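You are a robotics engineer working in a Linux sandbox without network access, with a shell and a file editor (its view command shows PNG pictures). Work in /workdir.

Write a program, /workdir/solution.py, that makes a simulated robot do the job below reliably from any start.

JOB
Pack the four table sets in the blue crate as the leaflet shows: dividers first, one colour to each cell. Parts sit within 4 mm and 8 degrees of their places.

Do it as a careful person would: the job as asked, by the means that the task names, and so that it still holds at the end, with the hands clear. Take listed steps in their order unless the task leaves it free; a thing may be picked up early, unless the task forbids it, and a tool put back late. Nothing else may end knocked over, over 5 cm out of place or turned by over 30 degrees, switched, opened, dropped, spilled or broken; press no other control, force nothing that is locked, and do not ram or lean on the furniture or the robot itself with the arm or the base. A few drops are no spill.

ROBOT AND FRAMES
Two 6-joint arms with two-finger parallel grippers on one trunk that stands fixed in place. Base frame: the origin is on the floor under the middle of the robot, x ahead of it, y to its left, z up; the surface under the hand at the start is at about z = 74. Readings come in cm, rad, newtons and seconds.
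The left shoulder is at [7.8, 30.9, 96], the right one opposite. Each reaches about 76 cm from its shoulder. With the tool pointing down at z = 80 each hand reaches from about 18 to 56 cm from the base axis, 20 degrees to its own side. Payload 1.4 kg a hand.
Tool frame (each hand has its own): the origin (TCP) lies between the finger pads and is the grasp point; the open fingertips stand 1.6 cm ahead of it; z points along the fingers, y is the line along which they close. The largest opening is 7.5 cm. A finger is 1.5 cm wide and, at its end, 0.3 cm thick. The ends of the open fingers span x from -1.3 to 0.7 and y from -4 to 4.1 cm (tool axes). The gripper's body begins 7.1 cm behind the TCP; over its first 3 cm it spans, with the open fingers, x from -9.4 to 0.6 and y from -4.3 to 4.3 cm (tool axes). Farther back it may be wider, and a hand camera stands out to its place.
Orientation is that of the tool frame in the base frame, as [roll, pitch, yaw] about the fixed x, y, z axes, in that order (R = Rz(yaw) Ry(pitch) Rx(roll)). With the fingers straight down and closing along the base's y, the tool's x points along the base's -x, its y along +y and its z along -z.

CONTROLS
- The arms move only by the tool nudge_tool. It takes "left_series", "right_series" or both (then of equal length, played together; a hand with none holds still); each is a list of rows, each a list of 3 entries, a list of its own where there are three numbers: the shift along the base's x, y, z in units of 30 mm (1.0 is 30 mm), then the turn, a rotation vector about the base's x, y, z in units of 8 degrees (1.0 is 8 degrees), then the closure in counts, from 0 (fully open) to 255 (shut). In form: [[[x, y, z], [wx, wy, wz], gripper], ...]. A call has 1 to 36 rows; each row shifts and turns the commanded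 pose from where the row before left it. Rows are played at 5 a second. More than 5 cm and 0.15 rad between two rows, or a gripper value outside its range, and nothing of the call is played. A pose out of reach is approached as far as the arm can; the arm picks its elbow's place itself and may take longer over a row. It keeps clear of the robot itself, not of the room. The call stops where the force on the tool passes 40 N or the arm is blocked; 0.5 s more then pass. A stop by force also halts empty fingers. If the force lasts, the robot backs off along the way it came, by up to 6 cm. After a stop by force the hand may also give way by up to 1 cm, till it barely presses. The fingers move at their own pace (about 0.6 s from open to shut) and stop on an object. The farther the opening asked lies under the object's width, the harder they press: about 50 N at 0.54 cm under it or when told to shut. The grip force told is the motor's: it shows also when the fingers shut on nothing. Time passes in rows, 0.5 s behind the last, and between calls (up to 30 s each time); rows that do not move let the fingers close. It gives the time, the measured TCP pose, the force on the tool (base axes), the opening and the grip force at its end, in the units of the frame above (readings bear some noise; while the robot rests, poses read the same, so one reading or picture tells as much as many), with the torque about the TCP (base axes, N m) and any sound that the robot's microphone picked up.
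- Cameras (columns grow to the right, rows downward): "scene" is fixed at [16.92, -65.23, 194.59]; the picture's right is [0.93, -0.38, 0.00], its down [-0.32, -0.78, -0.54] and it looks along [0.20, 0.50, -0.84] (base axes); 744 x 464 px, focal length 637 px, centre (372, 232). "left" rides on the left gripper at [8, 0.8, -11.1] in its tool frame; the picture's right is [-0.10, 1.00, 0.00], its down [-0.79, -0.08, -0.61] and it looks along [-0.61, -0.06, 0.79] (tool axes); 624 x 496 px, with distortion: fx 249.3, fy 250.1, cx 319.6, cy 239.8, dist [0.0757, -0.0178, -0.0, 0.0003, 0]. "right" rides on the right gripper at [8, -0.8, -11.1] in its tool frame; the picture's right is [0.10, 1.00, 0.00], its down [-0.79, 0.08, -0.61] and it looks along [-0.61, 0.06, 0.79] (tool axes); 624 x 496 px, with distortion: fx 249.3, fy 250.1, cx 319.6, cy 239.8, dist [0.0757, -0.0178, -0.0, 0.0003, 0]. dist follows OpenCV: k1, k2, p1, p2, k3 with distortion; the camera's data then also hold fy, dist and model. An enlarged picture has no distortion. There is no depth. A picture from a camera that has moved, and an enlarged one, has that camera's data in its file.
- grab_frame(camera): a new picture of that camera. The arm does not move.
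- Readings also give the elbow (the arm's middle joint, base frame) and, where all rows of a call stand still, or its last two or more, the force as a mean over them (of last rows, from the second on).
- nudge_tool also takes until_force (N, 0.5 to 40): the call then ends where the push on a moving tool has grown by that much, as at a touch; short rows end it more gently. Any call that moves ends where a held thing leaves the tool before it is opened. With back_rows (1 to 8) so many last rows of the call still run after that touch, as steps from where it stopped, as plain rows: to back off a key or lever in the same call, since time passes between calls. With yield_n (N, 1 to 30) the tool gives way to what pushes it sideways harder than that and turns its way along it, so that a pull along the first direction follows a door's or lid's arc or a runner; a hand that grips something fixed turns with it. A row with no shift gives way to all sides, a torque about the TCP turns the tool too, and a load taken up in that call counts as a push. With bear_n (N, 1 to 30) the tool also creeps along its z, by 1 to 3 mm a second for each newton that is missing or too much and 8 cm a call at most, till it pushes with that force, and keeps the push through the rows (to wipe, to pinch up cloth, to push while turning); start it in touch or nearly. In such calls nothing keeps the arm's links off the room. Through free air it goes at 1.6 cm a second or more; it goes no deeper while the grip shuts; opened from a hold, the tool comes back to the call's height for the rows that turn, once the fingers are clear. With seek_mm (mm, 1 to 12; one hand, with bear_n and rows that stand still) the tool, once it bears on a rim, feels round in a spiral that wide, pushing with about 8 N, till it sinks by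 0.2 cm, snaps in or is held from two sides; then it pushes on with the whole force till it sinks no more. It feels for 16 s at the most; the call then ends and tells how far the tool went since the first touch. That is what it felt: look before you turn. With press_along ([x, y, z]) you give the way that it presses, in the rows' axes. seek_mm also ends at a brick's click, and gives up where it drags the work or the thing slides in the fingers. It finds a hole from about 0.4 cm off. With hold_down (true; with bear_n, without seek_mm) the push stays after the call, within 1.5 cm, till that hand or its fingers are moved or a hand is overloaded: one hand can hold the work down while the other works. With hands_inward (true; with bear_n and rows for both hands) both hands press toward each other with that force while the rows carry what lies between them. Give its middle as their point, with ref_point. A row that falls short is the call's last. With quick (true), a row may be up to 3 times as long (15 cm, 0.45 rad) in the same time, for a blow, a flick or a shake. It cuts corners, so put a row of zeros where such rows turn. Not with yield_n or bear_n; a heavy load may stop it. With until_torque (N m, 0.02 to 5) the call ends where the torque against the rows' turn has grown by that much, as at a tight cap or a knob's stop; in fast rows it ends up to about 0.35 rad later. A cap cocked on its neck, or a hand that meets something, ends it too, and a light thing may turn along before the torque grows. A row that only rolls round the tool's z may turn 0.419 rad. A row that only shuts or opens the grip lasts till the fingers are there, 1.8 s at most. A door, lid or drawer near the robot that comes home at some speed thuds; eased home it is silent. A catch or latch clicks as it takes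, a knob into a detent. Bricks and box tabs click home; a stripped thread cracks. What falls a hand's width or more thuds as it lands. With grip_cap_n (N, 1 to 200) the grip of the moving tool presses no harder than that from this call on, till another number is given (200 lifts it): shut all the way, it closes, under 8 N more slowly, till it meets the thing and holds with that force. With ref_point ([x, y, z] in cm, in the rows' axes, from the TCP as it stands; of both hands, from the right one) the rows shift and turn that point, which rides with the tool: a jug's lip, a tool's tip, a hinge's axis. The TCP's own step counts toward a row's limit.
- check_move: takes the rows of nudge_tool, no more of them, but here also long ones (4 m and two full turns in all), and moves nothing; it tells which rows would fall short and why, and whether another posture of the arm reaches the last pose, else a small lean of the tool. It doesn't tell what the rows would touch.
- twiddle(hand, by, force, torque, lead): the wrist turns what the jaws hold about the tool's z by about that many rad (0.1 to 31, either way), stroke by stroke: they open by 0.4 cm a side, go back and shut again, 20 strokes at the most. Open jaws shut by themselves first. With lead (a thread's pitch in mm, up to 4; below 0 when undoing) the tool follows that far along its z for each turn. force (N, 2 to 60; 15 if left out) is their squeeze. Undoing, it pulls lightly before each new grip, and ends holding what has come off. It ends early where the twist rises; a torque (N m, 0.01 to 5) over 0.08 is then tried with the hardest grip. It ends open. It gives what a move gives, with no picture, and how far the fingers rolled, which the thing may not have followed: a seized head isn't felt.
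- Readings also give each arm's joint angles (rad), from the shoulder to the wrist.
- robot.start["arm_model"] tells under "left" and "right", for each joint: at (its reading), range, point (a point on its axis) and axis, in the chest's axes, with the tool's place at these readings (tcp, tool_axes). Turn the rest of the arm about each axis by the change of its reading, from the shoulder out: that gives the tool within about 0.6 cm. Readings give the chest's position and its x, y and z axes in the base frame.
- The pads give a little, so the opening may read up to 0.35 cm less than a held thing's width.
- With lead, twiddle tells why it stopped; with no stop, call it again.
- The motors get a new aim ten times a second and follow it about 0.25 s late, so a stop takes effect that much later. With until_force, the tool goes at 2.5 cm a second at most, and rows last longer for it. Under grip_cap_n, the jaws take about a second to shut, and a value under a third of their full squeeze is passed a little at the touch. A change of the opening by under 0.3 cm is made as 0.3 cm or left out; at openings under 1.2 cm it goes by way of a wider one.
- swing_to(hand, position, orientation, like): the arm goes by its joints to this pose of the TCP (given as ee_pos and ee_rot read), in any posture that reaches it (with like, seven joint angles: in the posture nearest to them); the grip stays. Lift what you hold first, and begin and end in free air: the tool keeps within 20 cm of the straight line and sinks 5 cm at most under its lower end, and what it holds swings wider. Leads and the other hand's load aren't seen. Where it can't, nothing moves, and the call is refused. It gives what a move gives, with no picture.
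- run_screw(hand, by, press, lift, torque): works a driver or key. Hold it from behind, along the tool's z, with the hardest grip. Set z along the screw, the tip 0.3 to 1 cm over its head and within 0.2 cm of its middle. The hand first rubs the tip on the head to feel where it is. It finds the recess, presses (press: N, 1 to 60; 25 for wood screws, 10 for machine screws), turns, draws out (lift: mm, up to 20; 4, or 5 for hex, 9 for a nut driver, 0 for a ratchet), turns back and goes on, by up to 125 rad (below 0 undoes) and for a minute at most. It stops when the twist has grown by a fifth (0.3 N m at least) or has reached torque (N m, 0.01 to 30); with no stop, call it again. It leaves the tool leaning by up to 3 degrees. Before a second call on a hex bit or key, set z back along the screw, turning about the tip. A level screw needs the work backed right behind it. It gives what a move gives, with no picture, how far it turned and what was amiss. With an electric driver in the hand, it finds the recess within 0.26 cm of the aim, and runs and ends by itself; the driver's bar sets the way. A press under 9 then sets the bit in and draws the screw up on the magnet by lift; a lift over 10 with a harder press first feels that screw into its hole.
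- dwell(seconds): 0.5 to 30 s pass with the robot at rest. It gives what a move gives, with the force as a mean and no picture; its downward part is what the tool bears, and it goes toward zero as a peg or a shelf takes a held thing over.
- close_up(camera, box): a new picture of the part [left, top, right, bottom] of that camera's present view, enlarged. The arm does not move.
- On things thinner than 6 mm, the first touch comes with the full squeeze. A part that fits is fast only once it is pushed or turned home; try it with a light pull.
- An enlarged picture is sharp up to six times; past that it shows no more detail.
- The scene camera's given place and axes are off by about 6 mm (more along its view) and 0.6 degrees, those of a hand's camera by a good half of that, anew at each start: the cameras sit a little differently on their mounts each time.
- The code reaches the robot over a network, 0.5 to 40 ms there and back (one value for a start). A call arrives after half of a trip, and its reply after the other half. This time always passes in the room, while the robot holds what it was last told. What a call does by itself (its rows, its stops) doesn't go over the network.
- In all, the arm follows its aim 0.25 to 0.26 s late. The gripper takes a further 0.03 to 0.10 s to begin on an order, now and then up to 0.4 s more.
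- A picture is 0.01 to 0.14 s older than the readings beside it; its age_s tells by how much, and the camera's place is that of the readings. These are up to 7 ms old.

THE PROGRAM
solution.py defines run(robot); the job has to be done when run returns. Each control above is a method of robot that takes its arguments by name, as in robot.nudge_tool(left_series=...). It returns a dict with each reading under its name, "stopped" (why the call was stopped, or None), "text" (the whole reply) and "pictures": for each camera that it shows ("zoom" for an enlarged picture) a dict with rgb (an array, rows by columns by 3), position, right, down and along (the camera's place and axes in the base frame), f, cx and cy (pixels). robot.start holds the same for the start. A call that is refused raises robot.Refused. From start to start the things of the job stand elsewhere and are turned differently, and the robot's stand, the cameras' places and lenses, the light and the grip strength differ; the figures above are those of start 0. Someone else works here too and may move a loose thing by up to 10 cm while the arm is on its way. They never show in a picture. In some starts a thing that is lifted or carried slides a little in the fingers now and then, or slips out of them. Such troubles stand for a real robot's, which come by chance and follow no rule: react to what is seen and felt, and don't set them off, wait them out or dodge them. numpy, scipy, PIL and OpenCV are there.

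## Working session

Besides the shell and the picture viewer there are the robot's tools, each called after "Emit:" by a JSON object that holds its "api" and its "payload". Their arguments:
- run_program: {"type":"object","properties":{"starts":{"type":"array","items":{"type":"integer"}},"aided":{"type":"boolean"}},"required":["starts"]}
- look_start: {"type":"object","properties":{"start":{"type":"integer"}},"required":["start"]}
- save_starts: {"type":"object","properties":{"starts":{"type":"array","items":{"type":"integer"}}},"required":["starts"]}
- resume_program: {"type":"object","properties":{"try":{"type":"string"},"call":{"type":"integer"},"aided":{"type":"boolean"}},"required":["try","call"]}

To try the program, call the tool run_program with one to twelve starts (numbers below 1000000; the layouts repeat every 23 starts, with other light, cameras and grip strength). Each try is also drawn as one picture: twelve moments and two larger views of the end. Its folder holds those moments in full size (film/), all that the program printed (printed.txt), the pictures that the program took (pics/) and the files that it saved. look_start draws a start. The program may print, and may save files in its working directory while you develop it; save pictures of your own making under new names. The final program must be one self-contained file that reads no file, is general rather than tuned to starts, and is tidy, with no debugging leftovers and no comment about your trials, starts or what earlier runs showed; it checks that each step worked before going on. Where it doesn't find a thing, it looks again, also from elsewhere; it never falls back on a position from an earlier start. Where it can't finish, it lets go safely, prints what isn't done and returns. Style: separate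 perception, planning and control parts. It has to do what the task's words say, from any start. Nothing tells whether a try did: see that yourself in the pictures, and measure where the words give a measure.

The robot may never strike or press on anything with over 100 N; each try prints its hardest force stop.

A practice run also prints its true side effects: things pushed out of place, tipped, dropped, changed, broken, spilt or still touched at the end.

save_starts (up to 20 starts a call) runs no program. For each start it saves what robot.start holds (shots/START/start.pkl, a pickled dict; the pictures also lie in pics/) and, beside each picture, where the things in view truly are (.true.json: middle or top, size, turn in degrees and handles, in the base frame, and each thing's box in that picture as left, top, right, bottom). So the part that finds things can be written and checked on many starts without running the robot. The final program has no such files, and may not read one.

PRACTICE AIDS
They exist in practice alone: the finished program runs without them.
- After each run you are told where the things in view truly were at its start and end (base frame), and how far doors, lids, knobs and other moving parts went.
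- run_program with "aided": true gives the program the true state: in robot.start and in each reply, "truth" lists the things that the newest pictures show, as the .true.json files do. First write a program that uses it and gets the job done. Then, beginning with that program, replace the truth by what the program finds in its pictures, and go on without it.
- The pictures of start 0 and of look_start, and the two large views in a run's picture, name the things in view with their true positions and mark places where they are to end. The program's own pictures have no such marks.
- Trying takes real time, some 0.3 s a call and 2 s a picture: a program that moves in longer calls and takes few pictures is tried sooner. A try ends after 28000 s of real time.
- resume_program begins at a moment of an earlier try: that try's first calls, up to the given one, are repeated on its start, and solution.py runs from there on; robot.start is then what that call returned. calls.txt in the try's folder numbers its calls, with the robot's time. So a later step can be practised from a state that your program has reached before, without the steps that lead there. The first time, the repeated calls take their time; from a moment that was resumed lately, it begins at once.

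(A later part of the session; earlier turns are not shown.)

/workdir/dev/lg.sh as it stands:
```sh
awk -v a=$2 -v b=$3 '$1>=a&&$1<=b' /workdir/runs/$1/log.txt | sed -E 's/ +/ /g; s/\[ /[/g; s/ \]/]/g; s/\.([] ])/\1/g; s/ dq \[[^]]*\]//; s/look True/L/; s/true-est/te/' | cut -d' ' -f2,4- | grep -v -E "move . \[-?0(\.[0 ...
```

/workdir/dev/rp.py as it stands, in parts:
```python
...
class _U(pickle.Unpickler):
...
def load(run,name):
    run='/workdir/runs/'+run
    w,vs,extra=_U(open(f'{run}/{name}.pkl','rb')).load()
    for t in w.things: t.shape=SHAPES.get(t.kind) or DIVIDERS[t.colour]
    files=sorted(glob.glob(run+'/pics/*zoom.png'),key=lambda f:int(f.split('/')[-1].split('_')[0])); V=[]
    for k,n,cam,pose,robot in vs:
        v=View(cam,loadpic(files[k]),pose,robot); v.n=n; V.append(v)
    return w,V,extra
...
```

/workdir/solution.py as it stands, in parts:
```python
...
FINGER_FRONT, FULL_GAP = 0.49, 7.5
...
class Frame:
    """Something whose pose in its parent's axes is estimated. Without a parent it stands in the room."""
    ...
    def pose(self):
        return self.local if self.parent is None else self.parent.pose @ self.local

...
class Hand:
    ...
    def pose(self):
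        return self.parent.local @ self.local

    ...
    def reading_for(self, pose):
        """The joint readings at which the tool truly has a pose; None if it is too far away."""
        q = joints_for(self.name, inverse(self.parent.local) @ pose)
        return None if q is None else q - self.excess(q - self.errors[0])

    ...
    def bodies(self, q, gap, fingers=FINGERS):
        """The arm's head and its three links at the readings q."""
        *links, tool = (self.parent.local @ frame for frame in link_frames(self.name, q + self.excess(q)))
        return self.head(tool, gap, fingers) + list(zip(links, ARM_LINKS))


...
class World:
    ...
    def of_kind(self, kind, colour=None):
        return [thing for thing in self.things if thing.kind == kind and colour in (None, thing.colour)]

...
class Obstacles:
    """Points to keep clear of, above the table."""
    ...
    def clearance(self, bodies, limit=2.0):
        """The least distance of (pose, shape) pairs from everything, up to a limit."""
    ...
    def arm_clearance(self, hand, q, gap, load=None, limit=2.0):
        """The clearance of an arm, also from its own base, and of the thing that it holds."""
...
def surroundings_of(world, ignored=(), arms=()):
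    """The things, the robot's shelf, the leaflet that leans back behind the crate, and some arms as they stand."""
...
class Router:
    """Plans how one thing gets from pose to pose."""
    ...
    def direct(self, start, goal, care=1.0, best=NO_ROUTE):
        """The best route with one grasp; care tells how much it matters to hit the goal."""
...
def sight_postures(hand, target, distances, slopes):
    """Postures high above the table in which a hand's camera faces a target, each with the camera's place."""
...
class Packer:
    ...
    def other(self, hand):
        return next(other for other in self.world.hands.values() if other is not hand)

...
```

```bash
cd /workdir && cat src/f_control.py src/g_task.py
```

```text
# ======================================================================================================
# CONTROL
# ======================================================================================================

class Blocked(Exception):
    """A move was stopped short."""


class Drive:
    """Commands for one arm. Friction makes each joint rest short of its command, so the command leads the goal."""
    LEAST_TURN = 0.0012

    def __init__(self, hand):
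        self.hand, self.command, self.closure = hand, hand.reading, 0
        self.in_step = False
        self.heading = np.zeros(6)
        self.friction = np.ones((2, 6))

    def usual_lead(self, q):
        torques = abs(gravity_torques(self.hand.name, q))
        return np.array([4.5, 2.0, 6.0, 8.5, 9.0, 9.0]) / 1000 + torques * np.array([0, 2.0, 2.0, 7.0, 10.0, 0]) / 1000

    def commands_along(self, path):
        """The commands under which the readings follow a path. A joint that is to stay is eased off."""
        commands, reached, lead = [], self.hand.reading, self.command - self.hand.reading
        limit = self.usual_lead(reached) * np.where(abs(path - reached).max(axis=0) > self.LEAST_TURN, 2.5, 0.5)
        lead = np.clip(lead, -limit, limit)
        for q in path:
            moving = abs(q - reached) > self.LEAST_TURN
            self.heading = np.where(moving, np.sign(q - reached), self.heading)
            needed = self.usual_lead(q) * np.where(self.heading > 0, *self.friction)
            sticking = self.heading * lead - abs(q - self.hand.reading) / 4
            lead, reached = np.where(moving, [self.heading * np.maximum(needed, sticking), q], [lead, reached])
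            commands.append(np.clip(reached + lead, JOINT_LOW, JOINT_HIGH))
        return commands

    def learn(self, before):
        """Learns the friction from how far the joints that have just moved rest behind their command."""
        q = self.hand.reading
        share = np.clip(self.heading * (self.command - q) / self.usual_lead(q), 0.3, 2.5)
        for row, sign in zip(self.friction, (1, -1)):
            row += 0.25 * (share - row) * ((self.heading == sign) & (sign * (q - before) > 0.004))

    def rows(self, commands, stride):
        """Rows for nudge_tool that pass through the commands, moving by about stride in each."""
        poses = [tool_at(self.hand.name, q) for q in [self.command] + commands]
        steps = [twist_between(*pair) for pair in zip(poses, poses[1:])]
        lengths = np.cumsum([0] + [max(np.linalg.norm(step[:3]), 32 * np.linalg.norm(step[3:])) + 1e-6 for step in steps])
        count = math.ceil(lengths[-1] / stride) + (3 if lengths[-1] > 2 * stride else 0)
        paces = np.minimum(np.minimum(np.arange(1, count + 1) / 2, np.arange(count, 0, -1) ** 1.5 / 6), 1)
        rows, last = [], poses[0]
        for length in np.cumsum(paces) / paces.sum() * lengths[-1]:
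            q = [np.interp(length, lengths, joint) for joint in np.transpose([self.command] + commands)]
            pose = tool_at(self.hand.name, q)
            rows.append([((pose[:3, 3] - last[:3, 3]) / 3).tolist(),
                         (rotation_vector(pose @ inverse(last)) / (8 * DEG)).tolist(), self.closure])
            last = pose
        self.command = commands[-1]
        return rows

    def pause(self, count):
        return [[[0, 0, 0], [0, 0, 0], self.closure]] * count


class Rig:
    """The robot's controls, in terms of true poses."""

    def __init__(self, robot, world):
        self.robot, self.world = robot, world
        self.drives = {hand: Drive(hand) for hand in world.hands.values()}
        self.lenses = {camera: (np.array(picture['rgb'].shape[1::-1]), picture['f'], (picture['cx'], picture['cy']))
                       for camera, picture in robot.start['pictures'].items()}

    def call(self, control, **arguments):
        reply = getattr(self.robot, control)(**arguments)
        self.world.read(reply, {hand: drive.command for hand, drive in self.drives.items()})
        return reply

    def picture(self, camera, target=None, radius=0.0):
        """A new view without distortion: the whole field, or enlarged round a target."""
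        size, focal, centre = self.lenses[camera]
        middle, half = size / 2, size / 2
        if target is not None:
            point = apply(inverse(self.world.cameras[camera].pose), target)
            half = half * np.clip(radius * focal / point[2] / half[1], 1 / 6, 1)
            middle = np.clip(point[:2] / point[2] * focal + centre, half, size - half)
        reply = self.robot.close_up(camera=camera, box=np.concatenate([middle - half, middle + half]).round(2).tolist())
        return self.world.view(camera, reply['pictures']['zoom'])

    def get_in_step(self, hand):
        """Makes the arm's command known, by sending the arm to where it is. It must be in free air."""
        drive = self.drives[hand]
        if not drive.in_step:
            drive.command = np.clip(hand.reading, JOINT_LOW, JOINT_HIGH)
            pose = tool_at(hand.name, drive.command)
            self.call('swing_to', hand=hand.name, position=pose[:3, 3].tolist(),
                      orientation=Rotation.from_matrix(pose[:3, :3]).as_euler('xyz').tolist())
            drive.in_step = True

    def play(self, hand, rows, **options):
        drive = self.drives[hand]
        for first in range(0, len(rows), 36):
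            reply = self.call('nudge_tool', **{f'{hand.name}_series': rows[first:first + 36]}, **options)
            if reply['stopped'] or 'out of reach' in reply['text']:
                drive.command, drive.in_step = hand.reading, False
                raise Blocked(reply['stopped'] or 'out of reach')

    def follow(self, hand, path, stride):
        """Moves along joint readings and waits till the arm rests."""
        self.get_in_step(hand)
        drive = self.drives[hand]
        self.play(hand, drive.rows(drive.commands_along(path), stride) + drive.pause(3))

    def fly(self, hand, path):
        """Moves briskly through free air, where the joints' lag tells their friction."""
        before = hand.reading
        self.follow(hand, path, 3.6)
        self.drives[hand].learn(before)

    def line(self, hand, *goals, stride=1.5):
        """Moves the tool straight from pose to pose."""
        path = []
        for start, end in zip((hand.pose,) + goals, goals):
            twist = twist_between(start, end)
            count = math.ceil(max(np.linalg.norm(twist[:3]), 20 * np.linalg.norm(twist[3:])) / 0.4 + 1e-9)
            path += [hand.reading_for(start @ from_twist(twist * k / count)) for k in range(1, count + 1)]
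        if any(q is None for q in path):
            raise Blocked('out of reach')
        self.follow(hand, path, stride)

    def aim(self, hand, points, frame, targets, tolerances):
        """Trims the wrist till the shoulder alone can lower points that ride with the tool onto their targets.

        The wrist makes the finest steps. Targets and their tolerances are given along the axes of a frame."""
        weights, reluctance = 1 / np.ravel(tolerances), np.diag([1e4, 0, 1e4, 10, 10, 30])
        for patience in np.linspace(1, 2, 8):
            rates = np.vstack([frame[:3, :3].T @ hand.rates(point) for point in points]) * weights[:, None]
            misses = (targets - apply(inverse(frame) @ hand.pose, points)).ravel() * weights
            trim = np.linalg.solve(rates.T @ rates + reluctance ** 2, rates.T @ misses) * (0, 0, 0, 1, 1, 1)
            if abs(rates @ trim).reshape(-1, 3)[:, :2].max() < patience:
                break
            self.follow(hand, [hand.reading + trim], 3.0)

    def lower(self, hand, point, height, tolerance):
        """Takes a point that rides with the tool down to a height, by the shoulder alone, in two pushes at most."""
        for _ in range(2):
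            above = apply(hand.pose, point)[2] - height
            if above > tolerance:
                self.follow(hand, [hand.reading - above / hand.rates(point)[2, 1] * np.eye(6)[1]], 0.6)

    def set_gap(self, hand, gap):
        """Sets the opening that the fingers take in the next move."""
        self.drives[hand].closure = round(255 * (1 - gap / FULL_GAP))

    def grip(self, hand, gap, force=200):
        """Eases the arm off whatever it presses on, and then moves the fingers."""
        self.get_in_step(hand)
        drive = self.drives[hand]
        easing = drive.rows(drive.commands_along([hand.reading]), 3.0)
        self.set_gap(hand, gap)
        self.play(hand, easing + drive.pause(2), grip_cap_n=force)


# ======================================================================================================
# TASK
# ======================================================================================================

class Setback(Exception):
    """A step did not work out and may be tried again."""


class Packer:
    def __init__(self, robot):
        self.world = World(robot.start)
        self.rig = Rig(robot, self.world)
        self.steps = leaflet_steps()
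        self.vacated = []

    # --- moving ---------------------------------------------------------------------------------------

    def other(self, hand):
        return next(other for other in self.world.hands.values() if other is not hand)

    def load_of(self, hand):
        return next((thing for thing in self.world.things if thing.parent is hand), None)

    def travel(self, hand, q, gap=None):
        """Takes an arm through free air to joint readings."""
        if q is None:
            raise Blocked('out of reach')
        if gap is not None:
            self.rig.set_gap(hand, gap)
        load = self.load_of(hand)
        surroundings = surroundings_of(self.world, [load], [self.other(hand)])
        self.rig.fly(hand, plan_path(hand, surroundings, q, max(gap or 0, hand.gap), load))

    def make_room(self, worker, postures, target):
        """Has the other arm stand clear of a worker's way, with its camera on a target."""
        watcher = self.other(worker)
        q = watching_posture(self.world, watcher, worker, postures, target)
        if q is not watcher.reading:
            self.travel(watcher, q, FULL_GAP)

    # --- looking --------------------------------------------------------------------------------------

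    def slack(self, thing):
        """How a thing may have moved since it was last seen."""
        if isinstance(thing.parent, Hand):
            return held_spread(thing, thing.local)
        return resting_spread(thing.pose, 0.5, SPIN_DOUBT[thing.kind], 0.05, 0.005)

    def look(self, cameras, subject=None, target=None, radius=17.0):
        """Takes pictures and updates all that they show. Gives them, and whether the subject was found."""
        world = self.world
        if target is None and subject is not None:
            target = apply(subject.pose, subject.shape.middle)
        views = [self.rig.picture(camera, target, radius) for camera in cameras]
        world.observe(views, world.crate, self.slack(world.crate))
        for thing, view in itertools.product(world.things, views):
            if thing not in (subject, world.crate):
                world.take_in(view, thing)
        return views, subject and world.observe(views, subject, self.slack(subject))

    def look_closely(self, thing):
        return self.look(('scene',) + HANDS, thing)[1]

    def find_crate(self):
        for name, q in lookouts():
            hand = self.world.hands[name]
            if np.linalg.norm(self.other(hand).reading - folded(20)) > 0.1:
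                self.travel(self.other(hand), folded(20))
            self.travel(hand, q)
            if self.world.discover_crate(self.rig.picture(name)):
                return
        raise Setback('the crate was not found')

    def survey(self):
        """Finds the parts beside the crate, and learns each arm's errors from views of the crate on the way."""
        world, views = self.world, []
        wanted = Counter((place.kind, place.colour) for step in self.steps for place in step)
        for name in HANDS:
            hand, used = world.hands[name], []
            self.travel(self.other(hand), folded(60))
            for x, y in ((0, 0), (0, 0), (0, 0), (0, 22), (6, 34), (-8, 42), (0, 48)):
                q = viewpoint(hand, surroundings_of(world), apply(world.crate.pose, (x, y * SIDE[name], 0)), used)
                if q is not None:
                    used.append(q)
                    self.travel(hand, q)
                    view, = self.look([name])[0]
                    world.see_jaws(view)
                    if y:
                        views.append((view, inverse(world.crate.pose) @ view.pose))
            self.look(['scene'], target=world.crate.pose[:3, 3])
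            view, = self.look(['scene'], target=apply(world.crate.pose, (0, -32 * SIDE[name], 3)), radius=20)[0]
            views.append((view, inverse(world.crate.pose) @ view.pose))
        for view, local in views:
            view.pose = world.crate.pose @ local
        world.discover([view for view, _ in views], wanted)

    # --- taking a part --------------------------------------------------------------------------------

    def pick(self, thing, hold):
        hand, grasp, rig = hold.hand, hold.grasp, self.rig
        reach = inverse(thing.pose) @ hold.tool
        self.travel(hand, hand.reading_for(moved(hold.tool, 4 * way_out(hold.tool))), grasp.entry_gap)
        if not self.look([hand.name], thing)[1]:
            raise Setback(f'the {thing} is not where it was')
        tool = thing.pose @ reach
        rig.line(hand, moved(tool, 2.5 * way_out(tool)), moved(tool, 0.4 * way_out(tool)))
        self.look([hand.name] + ['scene'] * (not thing.round), thing)
        tips = apply(thing.pose @ reach, [Z])
        rig.aim(hand, [Z], np.eye(4), tips, (0.1, 0.1, 0.1))
        rig.lower(hand, Z, tips[0, 2], 0.12)
        if thing.kind == 'divider' and abs(hold.tool[2, 1]) > 0.13:
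            rig.grip(hand, 0, force=3)
            self.attach(thing, hold, reach)
            raised = moved(hand.pose, 2.0 * Z)
            for _ in range(3):
                if hand.pose[2, 3] < raised[2, 3] - 0.6:
                    rig.line(hand, raised, stride=0.5)
            rig.grip(hand, 0)
        else:
            rig.grip(hand, 0)
            self.attach(thing, hold, reach)
        rig.line(hand, moved(tool, LIFT * Z))
        if hand.gap < 0.05:
            raise Setback(f'the {thing} is not in the fingers')

    def attach(self, thing, hold, reach):
        """Believes a thing to be held from now on, squared by the fingers; reach is where the tool was to be on it."""
        hand, grasp = hold.hand, hold.grasp
        held = from_twist(twist_between(hand.pose, thing.pose @ reach) * (1, 0, 1, 0, 1, 0)) @ inverse(grasp.holding)
        if thing.parent is None and thing.kind in ('dish', 'bowl'):
            self.vacated.append(self.world.tracker.leave_behind(thing))
        self.world.put(thing, hand.pose @ held, held_spread(thing, held), hand)

    # --- setting a part down --------------------------------------------------------------------------

    @staticmethod
    def tool_for(thing, pose, height=0.0):
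        """The tool's pose that holds a thing at some height above a pose."""
        return moved(pose @ inverse(thing.local), height * Z)

    def dip(self, thing, seat, points, targets, tolerances, depth):
        """Aims points of a held thing at targets in a seat's axes, and lowers the first by a depth past its target."""
        held = apply(thing.local, points)
        self.rig.aim(thing.parent, held, seat.pose, np.array(targets), tolerances)
        self.rig.lower(thing.parent, held[0], apply(seat.pose, targets[0])[2] - depth, 0.12 + 0.4 * depth)

    def insert_divider(self, thing, seat):
        """Dips the near end into its slot, sets it against the wall, and lets the far end down into its own slot."""
        hand, rig, rim = thing.parent, self.rig, Crate.HEIGHT - Crate.FLOOR
        toward = np.sign(seat.pose[:3, 0] @ (arm_base(hand.name) - seat.pose[:3, 3]))
        ends = np.array([12.7 * toward * X, -12.7 * toward * X])

        def hold_ends_at(near_height, far_height, past):
            slant = turn('y', toward * (far_height - near_height) / 25.4)
            rig.line(hand, self.tool_for(thing, seat.pose @ shift(past * toward) @ slant, (near_height + far_height) / 2),
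                     stride=0.7)
            return seen_ends()

        def seen_ends():
            self.look_closely(thing)
            return apply(inverse(seat.pose) @ thing.pose, ends)

        near = far = rim * Z
        for aside in (0, 0, 0, 0.15, -0.15, 0):
            if near[2] > rim - 0.3 or abs(near[1]) > 0.4:
                hold_ends_at(rim + 0.5, rim + 2.7, -0.2)
                self.dip(thing, seat, ends, ends + (-0.2 * toward, aside, rim), [(0.12, 0.045, 0.1), (9, 0.12, 99)], 0.8)
                near, far = seen_ends()
                if near[2] > rim - 0.3 or abs(near[1]) > 0.4:
                    continue
            if far[2] < rim + 0.15:
                near, far = hold_ends_at(rim - 1.2, rim + 0.7, 0.05)
            self.dip(thing, seat, ends[::-1], [ends[1] + (0.4 * toward, aside, rim), near],
                     [(0.25, 0.045, 0.1), (9, 0.15, 99)], 1.0)
            near, far = seen_ends()
            if max(near[2], far[2]) < rim - 0.3 and abs(far[1]) < 0.4:
                near, far = hold_ends_at(-0.5, -0.5, 0)
                if max(near[2], far[2]) < 1.0:
                    return
        raise Setback(f'the {thing} does not go into its slots')

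    def insert_spoon(self, thing, seat):
        hand, rig, rim = thing.parent, self.rig, Crate.POCKET_TOP - Crate.FLOOR
        for x, y in ((0, 0), (0, 0), (0.25, 0), (-0.25, 0), (0, 0.25), (0, -0.25)):
            rig.line(hand, self.tool_for(thing, seat.pose, rim + 0.7))
            self.look_closely(thing)
            self.dip(thing, seat, [0 * Z], [(x, y, rim)], (0.06, 0.06, 0.1), 1.0)
            if (inverse(seat.pose) @ thing.pose)[2, 3] < rim - 0.5:
                rig.line(hand, self.tool_for(thing, seat.pose, 1.8), self.tool_for(thing, seat.pose, -0.1), stride=0.7)
                return
        raise Setback(f'the {thing} does not go into its pocket')

    def set_vessel(self, thing, seat):
        hand = thing.parent
        self.rig.line(hand, self.tool_for(thing, seat.pose, 5.5), self.tool_for(thing, seat.pose, 0.8))
        self.look(HANDS, thing)
        self.dip(thing, seat, [0 * Z], [0 * Z], (0.08, 0.08, 0.1), 0.15)

    def put_down(self, thing, goal, hold):
        hand, grasp, rig = hold.hand, hold.grasp, self.rig
        seat = min((Frame(spin @ grasp.release, goal) for spin in symmetries(thing)),
                   key=lambda seat: np.linalg.norm(twist_between(self.tool_for(thing, seat.pose), hold.tool)[3:]))
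        self.travel(hand, hand.reading_for(self.tool_for(thing, seat.pose, LIFT)))
        self.look([hand.name] if thing.round else HANDS, thing)
        {'divider': self.insert_divider, 'spoon': self.insert_spoon}.get(thing.kind, self.set_vessel)(thing, seat)
        rig.grip(hand, grasp.exit_gap)
        pose = seat.pose @ inverse(grasp.release)
        self.world.put(thing, pose, resting_spread(pose, 0.25, SPIN_DOUBT[thing.kind], 0.05, 0.01), goal.parent)
        rig.line(hand, moved(hand.pose, 5 * way_out(hand.pose)))
        self.look(HANDS, thing)

    # --- the leaflet's steps --------------------------------------------------------------------------

    def rests_for(self, thing):
        """The free places where a thing can stand while it gets a new grasp."""
        if thing.kind == 'spoon':
            rests = [Frame(place.local @ flip, self.world.crate) for place in self.steps[-1] for flip in FLIPS]
        else:
            rests = self.vacated if thing.round else []
        return [rest for rest in rests if all(np.linalg.norm((rest.pose - other.pose)[:2, 3]) > (10 if thing.round else 2)
                                              for other in self.world.things)]

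    def deliver(self, thing, goal):
        router = Router(self.world, thing)
        route, stop = router.direct(thing.pose, goal.pose), goal
        for rest in self.rests_for(thing) if route.cost > 4 else ():
            detour = router.by_way_of(rest.pose, goal.pose, min(route.cost, 50))
            if detour.cost < route.cost:
                route, stop = detour, rest
        if route.take is None:
            raise Setback(f'the {thing} is out of reach')
        hand = route.take.hand
        self.make_room(hand, [hand.reading_for(hold.tool) for hold in route[1:]], stop.pose[:3, 3] + 4 * Z)
        self.pick(thing, route.take)
        self.put_down(thing, stop, route.put)
        if stop is not goal:
            self.deliver(thing, goal)

    def do_step(self, places):
        crate = self.world.crate
        for colour in dict.fromkeys(place.colour for place in places):
            own = [place for place in places if place.colour == colour]
            things = self.world.of_kind(own[0].kind, colour)
            own = [p for p in own if not any(t.parent is crate and np.linalg.norm((t.local - p.local)[:3, 3]) < 2 for t in things)]
            things = [t for t in things if t.parent is None]
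            costs = {(thing, i): min(12, Router(self.world, thing).direct(thing.pose, crate.pose @ place.local).cost)
                     for thing in things for i, place in enumerate(own)}
            order = min(itertools.permutations(things), key=lambda o: sum(costs[t, i] for i, t in enumerate(o)))
            for thing, place in zip(order, own):
                self.deliver(thing, Frame(place.local, crate))

    def get_bearings(self):
        for name in HANDS:
            self.world.see_jaws(self.rig.picture(name))
        self.find_crate()
        self.survey()

    def pack(self):
        self.get_bearings()
        for places in self.steps:
            self.do_step(places)


def run(robot):
    Packer(robot).pack()
```

```bash
cd /workdir && cat src/z_dev.py dev/x1.py; sh dev/lg.sh 016_start12 40 200 | head -120
```

```text
# ---- development hooks ----
import pickle as _pk, time as _tm, traceback as _tb
np.set_printoptions(precision=2, suppress=True, linewidth=200)
_F = None; _EV = []; _S = dict(n=0, t=0, truth={}, ids={}, agree={})
def _log(*a): print('%4d %6.1f' % (_S['n'], _S['t']), *a, file=_F, flush=True)
def _id(t): return _S['ids'].setdefault(t, len(_S['ids']))
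def _nm(t): return '%s%s%d' % (t.colour[0], t.kind[:3], _id(t))
def _tw(a, b): return twist_between(a, b) * [10, 10, 10, 57.3, 57.3, 57.3]
class _Proxy:
    def __init__(s, r): s._r = r; s.start = r.start; s.Refused = r.Refused
    def __getattr__(s, name):
        def f(**k):
            r = getattr(s._r, name)(**k); _S['n'] += 1; _S['t'] = r.get('time', _S['t'])
            if not r.get('pictures'): _S['truth'] = {}
            elif r.get('truth'):
                T = r['truth']; T = T.get('things') if isinstance(T, dict) else T
                _S['truth'].update({(x['name'], tuple(x['centre'])): x for x in T if 'centre' in x})
            W = ('sound', 'heard', 'thud', 'click', 'out of reach', 'stop')
            if r.get('stopped') or any(w in r['text'] for w in W[:-1]): _log('TEXT', r['stopped'], [l for l in r['text'].split('\n') if any(w in l for w in W)])
            return r
        return f
def _wrap(cls, name):
    def deco(f):
        orig = getattr(cls, name); setattr(cls, name, lambda *a, **k: f(orig, *a, **k))
    return deco
@_wrap(World, 'read')
def _(o, w, reply, commands=None): o(w, reply, commands); _S['reply'] = reply
@_wrap(World, 'view')
def _(o, w, camera, picture):
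    v = o(w, camera, picture); v.n = _S['n']; _S['k'] = v.k = _S.get('k', -1) + 1; return v
def _dump(name, w, views, extra=None):
    _pk.dump((w, [(v.k, v.n, v.camera, v.pose, v.robot) for v in views], extra), open(name, 'wb'))
@_wrap(World, 'observe')
def _(o, w, views, t, *a):
    if t is w.crate: _dump('w%03d.pkl' % _S['n'], w, views, (_S.get('focus'), list(_S['truth'].values())))
    return o(w, views, t, *a)
@_wrap(World, 'discover')
def _(o, w, views, *a): _dump('d%03d.pkl' % _S['n'], w, views, a); return o(w, views, *a)
def _truth_rel(w, t):
    T = list(_S['truth'].values())
    for x in T:
        if x['name'] == 'blue crate': _S['crate'] = shift(*x['centre'][:2], 74) @ turn('z', (x['yaw'] + 90) * DEG)
    if 'crate' not in _S: return ''
    est = apply(inverse(w.crate.pose) @ t.pose, t.shape.middle)
    c = [(apply(inverse(_S['crate']), x['centre']), x) for x in T if x['name'].startswith(t.colour) and x['name'].endswith(t.kind)]
    c = [e for e in c if np.linalg.norm(e[0] - est) < 6]
    return 'true-est %s tilt %s/%.0f' % (((c[0][0] - est) * 10).round(1), c[0][1]['tilt'], tilt_of(t.pose) / DEG) if c else ''
@_wrap(Packer, 'look')
def _(o, p, cams, f=None, *a, **k):
    w = p.world; before = f and f.local; c0 = w.crate.pose
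    views, res = o(p, cams, f, *a, **k); s = ''
    for v in views:
        s += ' ' + v.camera[0] + ':' + ','.join('%d/%d' % w.agreement([v], t) for t in (w.crate, f) if t)
        im = cv2.resize(np.clip(v.rgb[:, :, ::-1] * 1.3, 0, 255).astype(np.uint8), None, fx=1.5, fy=1.5, interpolation=cv2.INTER_CUBIC)
        for t in w.things:
            pose = inverse(v.pose) @ t.pose
            if not v.contains(apply(pose, t.shape.cloud[::10])).any(): continue
            u = (v.project(apply(pose, visible_outline(v, t, pose, w.blockers(v, t, pose)).points)) + .5) * 1.5 - .5
            for q in u: cv2.circle(im, (int(q[0] * 16), int(q[1] * 16)), 10, (255, 0, 255), -1, cv2.LINE_AA, 4)
        cv2.putText(im, str(v.n), (5, 20), 0, .7, (0, 255, 255), 2); cv2.imwrite('ov%03d.jpg' % v.n, im)
    ends = ''
    if f and f.kind == 'divider' and f.parent: ends = (apply(inverse(w.crate.pose) @ f.pose, [12.7 * X, -12.7 * X]) - (0, 0, 4.6)).ravel().round(2)
    _log('look', res, s, *(('| d', _tw(before, f.local).round(1), _truth_rel(w, f), ends) if f else ()))
    return views, res
@_wrap(Rig, 'follow')
def _(o, rig, h, path, *a, **k):
    q0 = h.reading.copy(); o(rig, h, path, *a, **k); _EV.append(('follow', _S['n'], h.name, q0, path[-1], rig.drives[h].command, h.reading.copy(), rig.drives[h].heading.copy()))
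    a, b, c = (tool_at(h.name, q) for q in (q0, path[-1], h.reading))
    _log('  move', h.name[0], (b - a)[:3, 3], 'miss', ((c - b)[:3, 3] * 10).round(1), 'dq', ((h.reading - path[-1]) * 1000).round().astype(int), 'F', np.round(_S['reply'][h.name + '_force']).astype(int), h.gap)
@_wrap(Rig, 'grip')
def _(o, rig, h, gap, **k): o(rig, h, gap, **k); _log('  grip', round(gap, 2), k, '->', h.gap, h.grip_force)
@_wrap(Packer, 'pick')
def _(o, p, t, hold):
    _S['focus'] = t; _log('PICK', _nm(t), hold.hand.name, 'cost %.1f' % hold.cost, t.pose[:3, 3], 'off %.1f tilt %.0f lean %.0f elbow %.2f' % (hold.grasp.holding[0, 3], 180 - tilt_of(hold.grasp.holding) / DEG, math.asin(hold.tool[2, 1]) / DEG, hold.hand.reading_for(hold.tool)[2])); return o(p, t, hold)
@_wrap(Packer, 'put_down')
def _(o, p, t, goal, hold):
    _log('PUT', _nm(t), goal.local[:3, 3], 'cost %.1f elbow %.2f' % (hold.cost, hold.hand.reading_for(hold.tool)[2])); r = o(p, t, goal, hold)
    _log('PLACED', _nm(t), ((t.pose - goal.pose)[:3, 3] * 10).round(1), 'tilt %.1f' % (tilt_of(t.local) / DEG), _truth_rel(p.world, t)); return r
@_wrap(Packer, 'survey')
def _(o, p):
    o(p); _log('SURVEY', len(p.world.things), *['%s %s' % (_nm(t), t.pose[:2, 3].round(1)) for t in p.world.things])
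@_wrap(Packer, 'deliver')
def _(o, p, *a, **k):
    r, p.rig.robot = p.rig.robot, None; _pk.dump((p, _S['ids']), open('ck%03d.pkl' % _S['n'], 'wb')); p.rig.robot = r
    return o(p, *a, **k)
class _U(_pk.Unpickler):
    def find_class(s, m, n): return globals()[n] if n in globals() and not m.startswith(('numpy', 'scipy', 'coll')) else super().find_class(m, n)
@_wrap(Packer, '__init__')
def _(o, p, robot):
    if robot.start['time'] == 0: return o(p, robot)
    name = open('/workdir/dev/resume.txt').read().split(); q, _S['ids'] = _U(open('/workdir/runs/%s/ck%03d.pkl' % (name[0], int(name[1])), 'rb')).load()
    vars(p).update(vars(q)); p.rig.robot = robot; _S['n'] = int(name[1]); _S['resumed'] = True
@_wrap(Packer, 'get_bearings')
def _(o, p): _S.get('resumed') or o(p)
_run = run
def run(robot):
    global _F; _F = open('log.txt', 'w'); t0 = _tm.time()
    import sys, types
    if __name__ not in sys.modules or vars(sys.modules[__name__]) is not globals():
        m = sys.modules[__name__] = types.ModuleType(__name__); vars(m).update(globals())
    try: _run(_Proxy(robot))
    except Exception: _log(_tb.format_exc()); print(_tb.format_exc()[-400:])
    finally: _pk.dump((None, _EV), open('events.pkl', 'wb')); print('real %.0f s cpu %.0f' % (_tm.time() - t0, _tm.process_time()))
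_ls=leaflet_steps
def leaflet_steps(): return _ls()
@_wrap(Packer,'do_step')
def _(o,p,places):
    if places[0].kind=='divider': o(p,places)
40 move r [0.32 0.83 -2.7] miss [-0.4 0.2 -0.7] F [-1 -1 2] 2.31
42 L r:95/109,76/92 s:44/44,89/92 | d [-3.9 -0.9 0.2 0.2 -0.3 0.1] te [0 -1.6 -1.3] tilt 0/0 
45 move r [-0.13 -0.01 -0.37] miss [-0.3 -0.6 -1.4] F [-5 0 2] 2.31
46 grip 0 {} -> 0.21 60.3
47 move r [0.08 0.38 6.64] miss [-0.7 0.3 -2] F [0 0 -5] 0.21
47 PUT ydiv12 [0 0 0.4] cost 2.9 elbow 0.96
48 move r [-12.3 30.85 0.13] miss [0 0.9 0.5] F [-6 -6 1] 0.21
50 L l:132/132,119/119 r:85/111,48/49 | d [0.8 0 -0.9 -0 -0.3 -0] te [-0.2 0.1 0.2] tilt 1/1 [-0.09 12.27 1.72 -0.07 -13.13 2.03]
51 move r [0.12 0.35 -0.84] miss [-1.5 -1.6 -0.9] F [9 9 -1] 0.21
54 L s:83/83,13/14 l:129/131,121/123 r:94/110,49/49 | d [-0.3 0 -0.2 -0 0.3 -0] te [-0.4 0.5 1.1] tilt 4/5 [-0.43 12.87 2.19 -0.3 -12.45 0.21]
55 move r [0.33 0.01 0.02] miss [0.3 -0.3 -0.9] F [7 7 -1] 0.21
56 move r [-0.19 -0.17 -1.05] miss [0.9 0.1 1.7] F [-3 -2 3] 0.21
59 L s:81/82,0/0 l:128/128,119/120 r:113/119,46/46 | d [-0.2 0 -0.1 0 0 0] te [-1.2 -0.1 0.7] tilt 4/4 [0.05 12.72 1.29 0.02 -12.62 -0.42]
62 move r [-0.35 -0.31 -1.75] miss [2.3 4.1 7] F [-3 -2 2] 0.21
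63 move r [-0.18 -0.16 -0.88] miss [2.1 2 3] F [-3 -1 3] 0.21
66 L s:78/78,0/0 l:117/117,111/112 r:108/120,39/40 | d [0.1 0 0.3 0 -0.1 0] te [0.2 0.4 0.1] tilt 3/3 [-0.04 12.66 -0.59 0.03 -12.7 -2.03]
67 move r [-0.03 0.23 -3.06] miss [-1.3 1.4 5.1] F [-10 -9 3] 0.21
70 L s:79/79,0/0 l:103/103,94/102 r:100/106,27/28 | d [-0.3 -0 0.2 -0 -0.1 -0] te [-0.3 -0.2 0.4] tilt 1/1 [0.01 12.64 -4 0.06 -12.76 -4.29]
71 grip 1.8 {} -> 1.81 0.1
72 move r [0 -0.07 5.02] miss [-0.2 -0.8 0.5] F [-1 0 -4] 1.81
74 L l:112/112,123/123 r:100/113,125/131 | d [-0.6 -0.8 -0.4 0.1 0 -0] te [-0.8 0.6 0.4] tilt 0/0 [0.08 12.64 -4.25 0.08 -12.76 -4.24]
74 PLACED ydiv12 [0.8 -0.6 -0.4] tilt 0.1 te [-0.8 0.6 0.4] tilt 0/0
75 move l [-16.22 26.73 -0.89] miss [-0.7 0.7 -0.7] F [1 1 -3] 7.5
75 PICK rdiv17 right cost 1.7 [60.89 -14.81 74.4] off -4.9 tilt 45 lean -10 elbow 0.96
76 move r [15.16 -31.33 -1.56] miss [0.2 0.3 -0.1] F [1 0 2] 2.39
77 L r:98/142,91/98 | d [-0.1 0.1 0 -0.2 -0 0] te [-1.3 -1.4 -1.5] tilt 0/0 
78 move r [0.5 -0.4 -3.86] miss [-0.5 0.9 0.3] F [-13 1 2] 2.39
80 L r:70/94,34/39 s:29/29,97/100 | d [-0.3 0.4 -0.1 0.1 0 -0.1] te [-0.3 -0.7 -1.4] tilt 0/0 
82 move r [-0.19 -0.01 -0.56] miss [1.6 0.2 3.6] F [-6 1 2] 2.39
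83 move r [-0.13 -0 -0.37] miss [0.1 -0.2 0.3] F [-7 0 2] 2.39
84 grip 0 {'force': 3} -> 0.21 60.1
85 move r [0.01 -0 2.01] miss [-2.4 -0.5 -5.9] F [1 1 -6] 0.29
86 move r [0.31 0.02 0.83] miss [-3.5 0.5 -4.6] F [-1 1 -5] 0.29
87 grip 0 {} -> 0.21 60.1
88 move r [0.75 -0.05 5.04] miss [3.3 1 5.4] F [9 0 -2] 0.21
88 PUT rdiv17 [0 0 0.4] cost 3.2 elbow 0.94
89 move r [-20.95 36.79 -0.11] miss [-3 0.5 -4.4] F [-1 -2 2] 0.21
91 L l:0/0,0/0 r:96/106,24/24 | d [-1.8 -0.1 -4.4 -0 5.6 -0] te [-1.2 -0.5 0.6] tilt 6/6 [12.42 -0 -0.1 -12.83 0.1 2.6]
92 move r [-0.23 0.09 -0.68] miss [-1 -1.6 -2.6] F [4 12 -2] 0.21
95 L s:132/132,122/125 l:0/0,0/0 r:114/127,23/24 | d [-0.6 -0 1.5 0 -0.5 0] te [0.5 -0.4 -0.8] tilt 4/5 [12.48 0 2.38 -12.82 -0.13 0.19]
96 move r [0.29 0.15 0.26] miss [0.1 0.3 -1.2] F [3 8 -1] 0.21
97 move r [-0.11 -0.23 -1.09] miss [-0 1.3 5.3] F [-2 -3 3] 0.21
98 move r [-0.07 -0.15 -0.7] miss [0.7 1.3 -1.1] F [-3 -7 4] 0.21
101 L s:128/130,116/119 l:0/0,0/0 r:107/124,17/19 | d [-0.3 -0 -0.1 0 0.2 -0] te [0.8 -1 -1.1] tilt 5/5 [12.66 0.05 1.51 -12.63 -0.04 -0.88]
106 move r [-0.2 -0.42 -1.71] miss [2.2 3.3 10.1] F [0 -4 4] 0.21
107 move r [-0.13 -0.27 -1.09] miss [4.1 2.2 7.2] F [-4 -10 4] 0.21
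110 L s:127/131,113/114 l:0/0,0/0 r:99/121,0/0 | d [-0.1 0 0.2 0 0 0] te [0.1 -0.8 -0.2] tilt 5/5 [12.82 -0.28 0.19 -12.47 0.09 -2.14]
111 move r [-0.55 -0.14 -0.46] miss [4.7 2 4.8] F [-2 -8 0] 0.21
112 move r [-0.41 -0.16 -0.35] miss [3.7 1.8 3.6] F [2 2 1] 0.21
113 move r [-0.32 -0.15 -0.28] miss [3.4 1.4 2.7] F [-1 -4 1] 0.21
114 move r [-0.38 -0.15 -0.32] miss [3.6 1.6 3.4] F [1 -1 1] 0.21
115 move r [-0.31 -0.15 -0.27] miss [3.2 1.3 2.8] F [1 3 0] 0.21
116 move r [-0.13 -0.27 -1.06] miss [2 2.1 9.9] F [-2 -3 4] 0.21
117 move r [-0.13 -0.26 -1.02] miss [2.7 2.3 8.2] F [-2 -4 5] 0.21
120 L s:130/131,111/112 l:0/0,0/0 r:99/117,0/0 | d [-0.1 0 0.1 0 -0.1 0] te [0.4 -0.6 -0.5] tilt 6/6 [12.91 -0.33 0.17 -12.36 0.08 -2.45]
121 move r [-0.65 -0.19 -0.55] miss [5.2 3.1 5.9] F [-1 -4 1] 0.21
122 move r [-0.37 -0.23 -0.32] miss [3.9 2.1 3.2] F [0 -1 1] 0.21
123 move r [-0.43 -0.22 -0.37] miss [3.7 2.5 3.6] F [-2 -7 1] 0.21
124 move r [-0.3 -0.23 -0.27] miss [3.9 1.7 2.8] F [0 0 2] 0.21
125 move r [-0.5 -0.21 -0.43] miss [4.6 2.3 4.2] F [0 -1 2] 0.21
126 move r [-0.46 -0.22 -0.39] miss [4.7 2.1 3.9] F [2 1 1] 0.21
127 move r [-0.48 -0.21 -0.41] miss [4.8 2.2 4.1] F [0 0 2] 0.21
128 move r [-0.49 -0.22 -0.42] miss [4.5 2.4 4.2] F [-1 -2 2] 0.21
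129 move r [-0.12 -0.25 -0.96] miss [2 1.8 9.3] F [-3 -9 3] 0.21
130 move r [-0.12 -0.26 -0.99] miss [1.9 2.2 9.3] F [-1 -1 5] 0.21
133 L s:127/131,109/110 l:0/0,0/0 r:95/117,0/0 | d [0 0 0.2 0 -0.1 0] te [0.7 -0.7 0] tilt 6/6 [12.88 -0.36 0.16 -12.37 0.12 -2.54]
134 move r [-0.65 -0.13 -0.55] miss [6.7 1.5 5.7] F [-1 -3 3] 0.21
135 move r [-0.73 -0.17 -0.62] miss [6.4 2.3 5.9] F [2 3 2] 0.21
136 move r [-0.55 -0.18 -0.47] miss [5.4 1.9 4.7] F [0 -2 2] 0.21
137 move r [-0.52 -0.18 -0.45] miss [5.2 1.7 4.6] F [0 0 1] 0.21
138 move r [-0.51 -0.17 -0.43] miss [5.2 1.7 4.2] F [-1 -4 0] 0.21
139 move r [-0.55 -0.18 -0.47] miss [5.2 1.9 4.8] F [0 -1 1] 0.21
140 move r [-0.49 -0.18 -0.42] miss [5 1.6 4.1] F [-2 -6 0] 0.21
141 move r [-0.52 -0.17 -0.44] miss [5 1.8 4.5] F [0 -3 2] 0.21
142 move r [-0.12 -0.24 -0.92] miss [1.6 1.9 9] F [-2 -5 3] 0.21
143 move r [-0.12 -0.25 -0.95] miss [2.2 2.2 8.2] F [-3 -8 5] 0.21
146 L s:125/130,107/108 l:0/0,0/0 r:87/115,0/0 | d [-0 0 0.4 0 -0.2 0] te [0.6 -0.9 -0.2] tilt 6/6 [12.9 -0.33 0.19 -12.33 0.12 -2.72]
147 move r [-0.63 -0.23 -0.55] miss [5.3 3.3 5.8] F [-1 -5 1] 0.21
148 move r [-0.43 -0.26 -0.39] miss [4.4 2.4 3.9] F [-1 -4 2] 0.21
149 move r [-0.47 -0.25 -0.41] miss [4.6 2.5 4.1] F [-1 -5 2] 0.21
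150 move r [-0.45 -0.25 -0.4] miss [4.5 2.4 4] F [0 -3 2] 0.21
151 move r [-0.46 -0.24 -0.4] miss [4.6 2.3 4.1] F [1 3 3] 0.21
152 move r [-0.46 -0.23 -0.4] miss [4.2 2.6 4] F [0 0 1] 0.21
153 move r [-0.4 -0.24 -0.36] miss [3.8 2.3 3.3] F [0 0 1] 0.21
154 move r [-0.38 -0.22 -0.34] miss [4.3 1.8 3.4] F [1 -1 2] 0.21
155 move r [-0.13 -0.26 -1] miss [1.7 2.4 9.9] F [-2 -5 4] 0.21
156 move r [-0.13 -0.27 -1.03] miss [1.3 2.7 8.5] F [-2 -5 5] 0.21
159 L s:126/129,106/107 l:0/0,0/0 r:60/113,0/0 | d [0.8 0 0.6 0 -0.2 0] te [0.3 -1.2 -1.5] tilt 7/7 [12.83 -0.34 0.22 -12.38 0.17 -2.89]
160 move r [-0.58 -0.15 -0.5] miss [5.2 2.2 5.4] F [0 -3 2] 0.21
161 move r [-0.5 -0.17 -0.44] miss [4.4 2.1 4.4] F [0 -3 2] 0.21
162 move r [-0.43 -0.17 -0.38] miss [4.7 1.5 3.9] F [0 -3 1] 0.21
163 move r [-0.5 -0.17 -0.44] miss [4.7 1.9 4.4] F [-1 -5 1] 0.21
164 move r [-0.44 -0.17 -0.39] miss [4.4 1.7 3.9] F [0 -4 1] 0.21
165 move r [-0.43 -0.17 -0.38] miss [4.5 1.5 3.8] F [0 -2 2] 0.21
166 move r [-0.47 -0.16 -0.41] miss [4.4 1.8 4] F [-2 -5 1] 0.21
167 move r [-0.13 -0.28 -1.03] miss [2.2 1.9 10.2] F [-2 -5 4] 0.21
168 move r [-0.14 -0.29 -1.07] miss [1.4 2.7 8.6] F [-3 -6 6] 0.21
171 L s:127/129,102/103 l:0/0,0/0 r:41/109,0/0 | d [0 -0 -0.6 0 0.2 -0] te [-0 -0.5 -0.7] tilt 8/7 [12.86 -0.44 0.07 -12.33 0.11 -3.1]
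171 Traceback (most recent call last):
```

```bash
cd /workdir && cat dev/rp.py dev/t6.py dev/h.py; ls runs/016_start12 | grep ck; cat > dev/t13.py <<'E'
import sys; sys.path.insert(0,'/workdir')
from solution import *
import solution as S
p,_=S._U(open('runs/016_start12/ck074.pkl','rb')).load()
w=p.world; t=w.of_kind('divider','red')[0]
goal=Frame(p.steps[1][0].local,w.crate)
r=Router(w,t).direct(t.pose,goal.pose)
h=r.take.hand; o=p.other(h)
post=[h.reading_for(x.tool) for x in r[1:]]; target=goal.pose[:3,3]+4*Z
opts=list(sight_postures(o,target,(42,52,64),(58,44,30)))
print(len(opts), target, o.reading)
sur=surroundings_of(w)
way = [q for start, end in zip(post[:1] + post, post) for q in np.linspace(start, end, 5)[1:]]
busy=Obstacles([body for q in way for body in h.bodies(q, FULL_GAP)[2:]])
for q,e in opts: print(q,e,round(sur.arm_clearance(o,q,FULL_GAP,limit=4),1),round(busy.clearance(o.bodies(q,FULL_GAP),13),1))
E
python3 dev/t13.py | head -40
```

```text
exec(open('/workdir/dev/h.py').read())
class _U(pickle.Unpickler):
    def find_class(s,m,n):
        return globals()[n] if n in globals() and not m.startswith(('numpy','scipy','coll')) else super().find_class(m,n)
def load(run,name):
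    run='/workdir/runs/'+run
    w,vs,extra=_U(open(f'{run}/{name}.pkl','rb')).load()
    for t in w.things: t.shape=SHAPES.get(t.kind) or DIVIDERS[t.colour]
    files=sorted(glob.glob(run+'/pics/*zoom.png'),key=lambda f:int(f.split('/')[-1].split('_')[0])); V=[]
    for k,n,cam,pose,robot in vs:
        v=View(cam,loadpic(files[k]),pose,robot); v.n=n; V.append(v)
    return w,V,extra
def overlay(w,view,k=1,gain=1.3,extra=[]):
    it=[]
    for t,P,c in [(t,t.pose,(255,0,255)) for t in w.things]+[(t,P,(0,255,255)) for t,P in extra]:
        pose=inverse(view.pose)@P
        o=visible_outline(view,t,pose,w.blockers(view,t,pose)); it.append((apply(pose,o.points),c,''))
    im=draw(view,it,k,gain); cv2.putText(im,str(getattr(view,'n','')),(5,20),0,.7,(0,255,255),2); return im
exec(open('/workdir/dev/h.py').read())
def truth_world(s):
    st=pickle.load(open(f'/workdir/shots/{s}/start.pkl','rb')); w=World(st)
    for t in json.load(open(f'/workdir/shots/{s}/pics/000_scene.true.json'))['things']:
        k,c,T=truth_pose(t); w.put(Thing(k,c),T,spread_of(.1,.01))
    w.crate=w.things[0]
    y=w.of_kind('divider','yellow')[0].pose@turn('z',90*DEG)
    if y[0,0]<0: y=y@turn('z',math.pi)
    for k,c,T in [('bowl',c,y@shift(a,b)) for c,a,b in(('white',-22,9.5),('green',-9.8,9.5),('green',-22,-2.3),('white',-9.8,-2.3))]+[('spoon',c,y@shift(a,-12.8)) for c,a in(('white',-23.85),('green',-18.25),('white',-12.65),('green',-7.05))]+[('cup','green',shift(*(a*w.of_kind('cup','white')[0].pose[:3,3]+(1-a)*w.of_kind('cup','white')[1].pose[:3,3]))) for a in(1/3,2/3)]:
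        if all(np.linalg.norm(t.pose[:3,3]-T[:3,3])>5 for t in w.of_kind(k,c)): w.put(Thing(k,c),T,spread_of(.1,.01))
    return w
def gs(h): return '(o%.0f t%.0f l%.0f e%.2f)'%(h.grasp.holding[0,3],180-tilt_of(h.grasp.holding)/DEG,abs(math.asin(h.tool[2,1]))/DEG,h.hand.reading_for(h.tool)[2])
if __name__=='__main__':
  for s in map(int,sys.argv[1:]):
    w=truth_world(s); t0=time.time(); out=''; homes=[]
    for step in leaflet_steps():
        out+=' '+step[0].kind[:3]+':'
        for col in dict.fromkeys(p.colour for p in step):
            ps=[p for p in step if p.colour==col]; ts=w.of_kind(step[0].kind,col)
            C={(t,i):Router(w,t).direct(t.pose,w.crate.pose@p.local) for t in ts for i,p in enumerate(ps)}
            best=min(itertools.permutations(ts),key=lambda o:sum(min(C[t,i].cost,12) for i,t in enumerate(o)))
            for i,t in enumerate(best):
                c=C[t,i]; R=Router(w,t); g=w.crate.pose@ps[i].local; out+=' %s%.1f'%(c.take.hand.name[0] if c.take else '',c.cost)
                if t.kind=='divider':
                    c2=R.from_hand_to_hand(g,c)
                    out+=gs(c.take) if c2 is c else 'H%.1f'%c2.cost+gs(c2.take)+gs(c2.put)
                elif t.kind=='spoon' and c.take: out+='E'*(c.take.grasp.width>3)
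                if t.kind!='divider' and c.cost>4:
                    rests=[p for k,p in homes if k in('dish','bowl')] if t.round else [w.crate.pose@p.local@f for p in step for f in FLIPS]
                    out+='/R%.1f'%min([R.by_way_of(r,g,min(c.cost,40)).cost for r in rests]+[99])
                homes.append((t.kind,t.pose)); w.put(t,g,spread_of(.1,.01),w.crate)
    print(s,w.crate.pose[:2,3].round(),out,'%.0fs'%(time.time()-t0),flush=True)
import sys,glob,json,pickle,time,os
os.environ['OMP_NUM_THREADS']='1';os.environ['OPENBLAS_NUM_THREADS']='1'
for _f in sorted(glob.glob('/workdir/src/[a-y]_*.py')): exec(compile(open(_f).read(),_f,'exec'))
np.set_printoptions(precision=2,suppress=True,linewidth=170)
def undist(p):
    p=dict(p)
    if p.get('dist') is not None:
        K=np.array([[p['f'],0,p['cx']],[0,p['fy'],p['cy']],[0,0,1]]);K2=K.copy();K2[1,1]=p['f']
        p['rgb']=cv2.undistort(np.ascontiguousarray(p['rgb']),K,np.array(p['dist']),None,K2)
    return p
def loadpic(f):
    j=json.load(open(f[:-3]+'json')); j['rgb']=cv2.imread(f)[:,:,::-1]; return undist(j)
def draw(view,items,k=2,gain=1.3):
    im=cv2.resize(np.clip(view.rgb[:,:,::-1]*gain,0,255).astype(np.uint8),None,fx=k,fy=k,interpolation=cv2.INTER_CUBIC)
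    for pts,col,txt in items:
        u=(view.project(pts)+.5)*k-.5
        for p in u: cv2.circle(im,(int(p[0]*16),int(p[1]*16)),14,col,-1,cv2.LINE_AA,4)
        if txt and len(u): cv2.putText(im,txt,tuple(u.mean(0).astype(int)),0,.45,(0,255,255),1)
    return im
def overlay(w,view,k=2,txt={},gain=1.3):
    it=[]
    for t in w.things:
        pose=inverse(w.cameras[view.camera].pose)@t.pose
        o=visible_outline(view,t,pose,w.blockers(view.camera,t,pose)); it.append((apply(pose,o.points),(255,0,255),txt.get(t,'')))
    return draw(view,it,k,gain)
def sheet(ims,nc,out='/workdir/dev/a.png'):
    H=max(i.shape[0] for i in ims);W=max(i.shape[1] for i in ims)
    ims=[np.pad(i,((0,H-i.shape[0]),(0,W-i.shape[1]),(0,0))) for i in ims]
    while len(ims)%nc: ims.append(ims[0]*0)
    cv2.imwrite(out,np.vstack([np.hstack(ims[i:i+nc]) for i in range(0,len(ims),nc)]))
def truth_pose(t):
    kind=t['name'].split()[-1]; col=t['name'].split()[0]
    T=shift(t['centre'][0],t['centre'][1],t['foot_top_z'][0])@turn('z',(t['yaw']+(0 if kind=='divider' else 90))*DEG)
    if kind=='spoon': T=T@shift(-.35)
    return kind,col,T
ck035.pkl
ck074.pkl
28 [44.89 16.98 78.4 ] [-0.55 -0.17  2.08  1.15  0.85  1.  ]
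[ 1.17 -0.03  1.93  1.22  2.24 -0.89] [ 22.64  16.98 114.02] 3.9 -0.3
[-0.03 -0.49  2.11  1.04  1.29  1.35] [ 22.64  16.98 114.02] 2.8 1.7
[ 0.16 -0.16  1.71  1.23  1.44  0.82] [ 22.64  16.98 114.02] 4.0 1.4
[ 1.29  0.06  1.96  1.27  2.32 -1.66] [ 25.62   5.85 114.02] 3.6 -0.2
[ 0.51 -0.11  1.67  1.29  1.77  1.64] [ 25.62   5.85 114.02] 4.0 0.1
[ 0.16 -0.15  1.71  1.26  1.36 -1.52] [ 33.77  36.26 114.02] 4.0 2.3
[-0.68 -0.11  2.14  1.18  0.75  1.75] [ 33.77  36.26 114.02] 4.0 3.1
[ 0.51 -0.12  1.68  1.25  1.69 -0.7 ] [ 25.62  28.11 114.02] 4.0 0.1
[ 0.76 -0.4   2.06  1.07  1.89 -1.18] [ 25.62  28.11 114.02] 3.2 1.0
[-0.55 -0.19  2.08  1.13  0.85  0.99] [ 25.62  28.11 114.02] 4.0 3.8
[-0.34  0.03  1.7   1.29  1.    0.49] [ 25.62  28.11 114.02] 3.9 3.5
[ 0.65 -0.34  1.95  1.1   1.86  0.56] [ 14.68  16.98 107.58] 1.8 -0.7
[ 0.97 -0.1   1.84  1.2   2.13  0.25] [ 14.68  16.98 107.58] 1.9 -0.6
[ 1.23  0.04  1.92  1.22  2.32 -0.07] [ 14.68  16.98 107.58] 2.7 -0.3
[ 1.46  0.06  2.18  1.14  2.46 -0.45] [ 14.68  16.98 107.58] 2.0 -0.4
[ 0.28 -0.63  2.22  0.96  1.55  0.89] [ 14.68  16.98 107.58] -0.3 -0.0
[ 1.51  0.4   1.98  1.33  2.46 -1.24] [ 18.73   1.88 107.58] 0.2 -0.1
[-0.25  0.03  1.64  1.34  1.01 -1.26] [ 29.79  43.15 107.58] 3.8 3.6
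[-0.23 -0.37  2.06  1.11  1.02 -1.82] [ 29.79  43.15 107.58] 4.0 4.6
[-0.94  0.25  2.21  1.21  0.59  1.26] [ 29.79  43.15 107.58] 1.7 6.0
[ 0.07 -0.4   2.    1.06  1.31 -0.41] [ 18.73  32.09 107.58] -0.1 0.7
[ 0.52 -0.6   2.2   0.96  1.7  -0.7 ] [ 18.73  32.09 107.58] 0.4 1.4
[-0.62 -0.13  2.1   1.12  0.76  0.17] [ 18.73  32.09 107.58] -1.1 2.5
[-0.32 -0.23  1.96  1.13  0.99 -0.13] [ 18.73  32.09 107.58] -0.5 1.7
[ 1.29 -0.18  2.18  1.1   2.4   0.64] [ 8.52 16.98 99.4 ] -0.2 -0.3
[1.49 0.18 2.13 1.18 2.52 0.39] [ 8.52 16.98 99.4 ] 0.5 -0.3
[-0.57  0.04  1.89  1.29  0.74 -1.65] [26.71 48.48 99.4 ] 3.8 6.6
[-0.2  -1.12  2.21  1.38  1.17  1.21] [  7.49  16.98 114.52] -7.4 6.8
```

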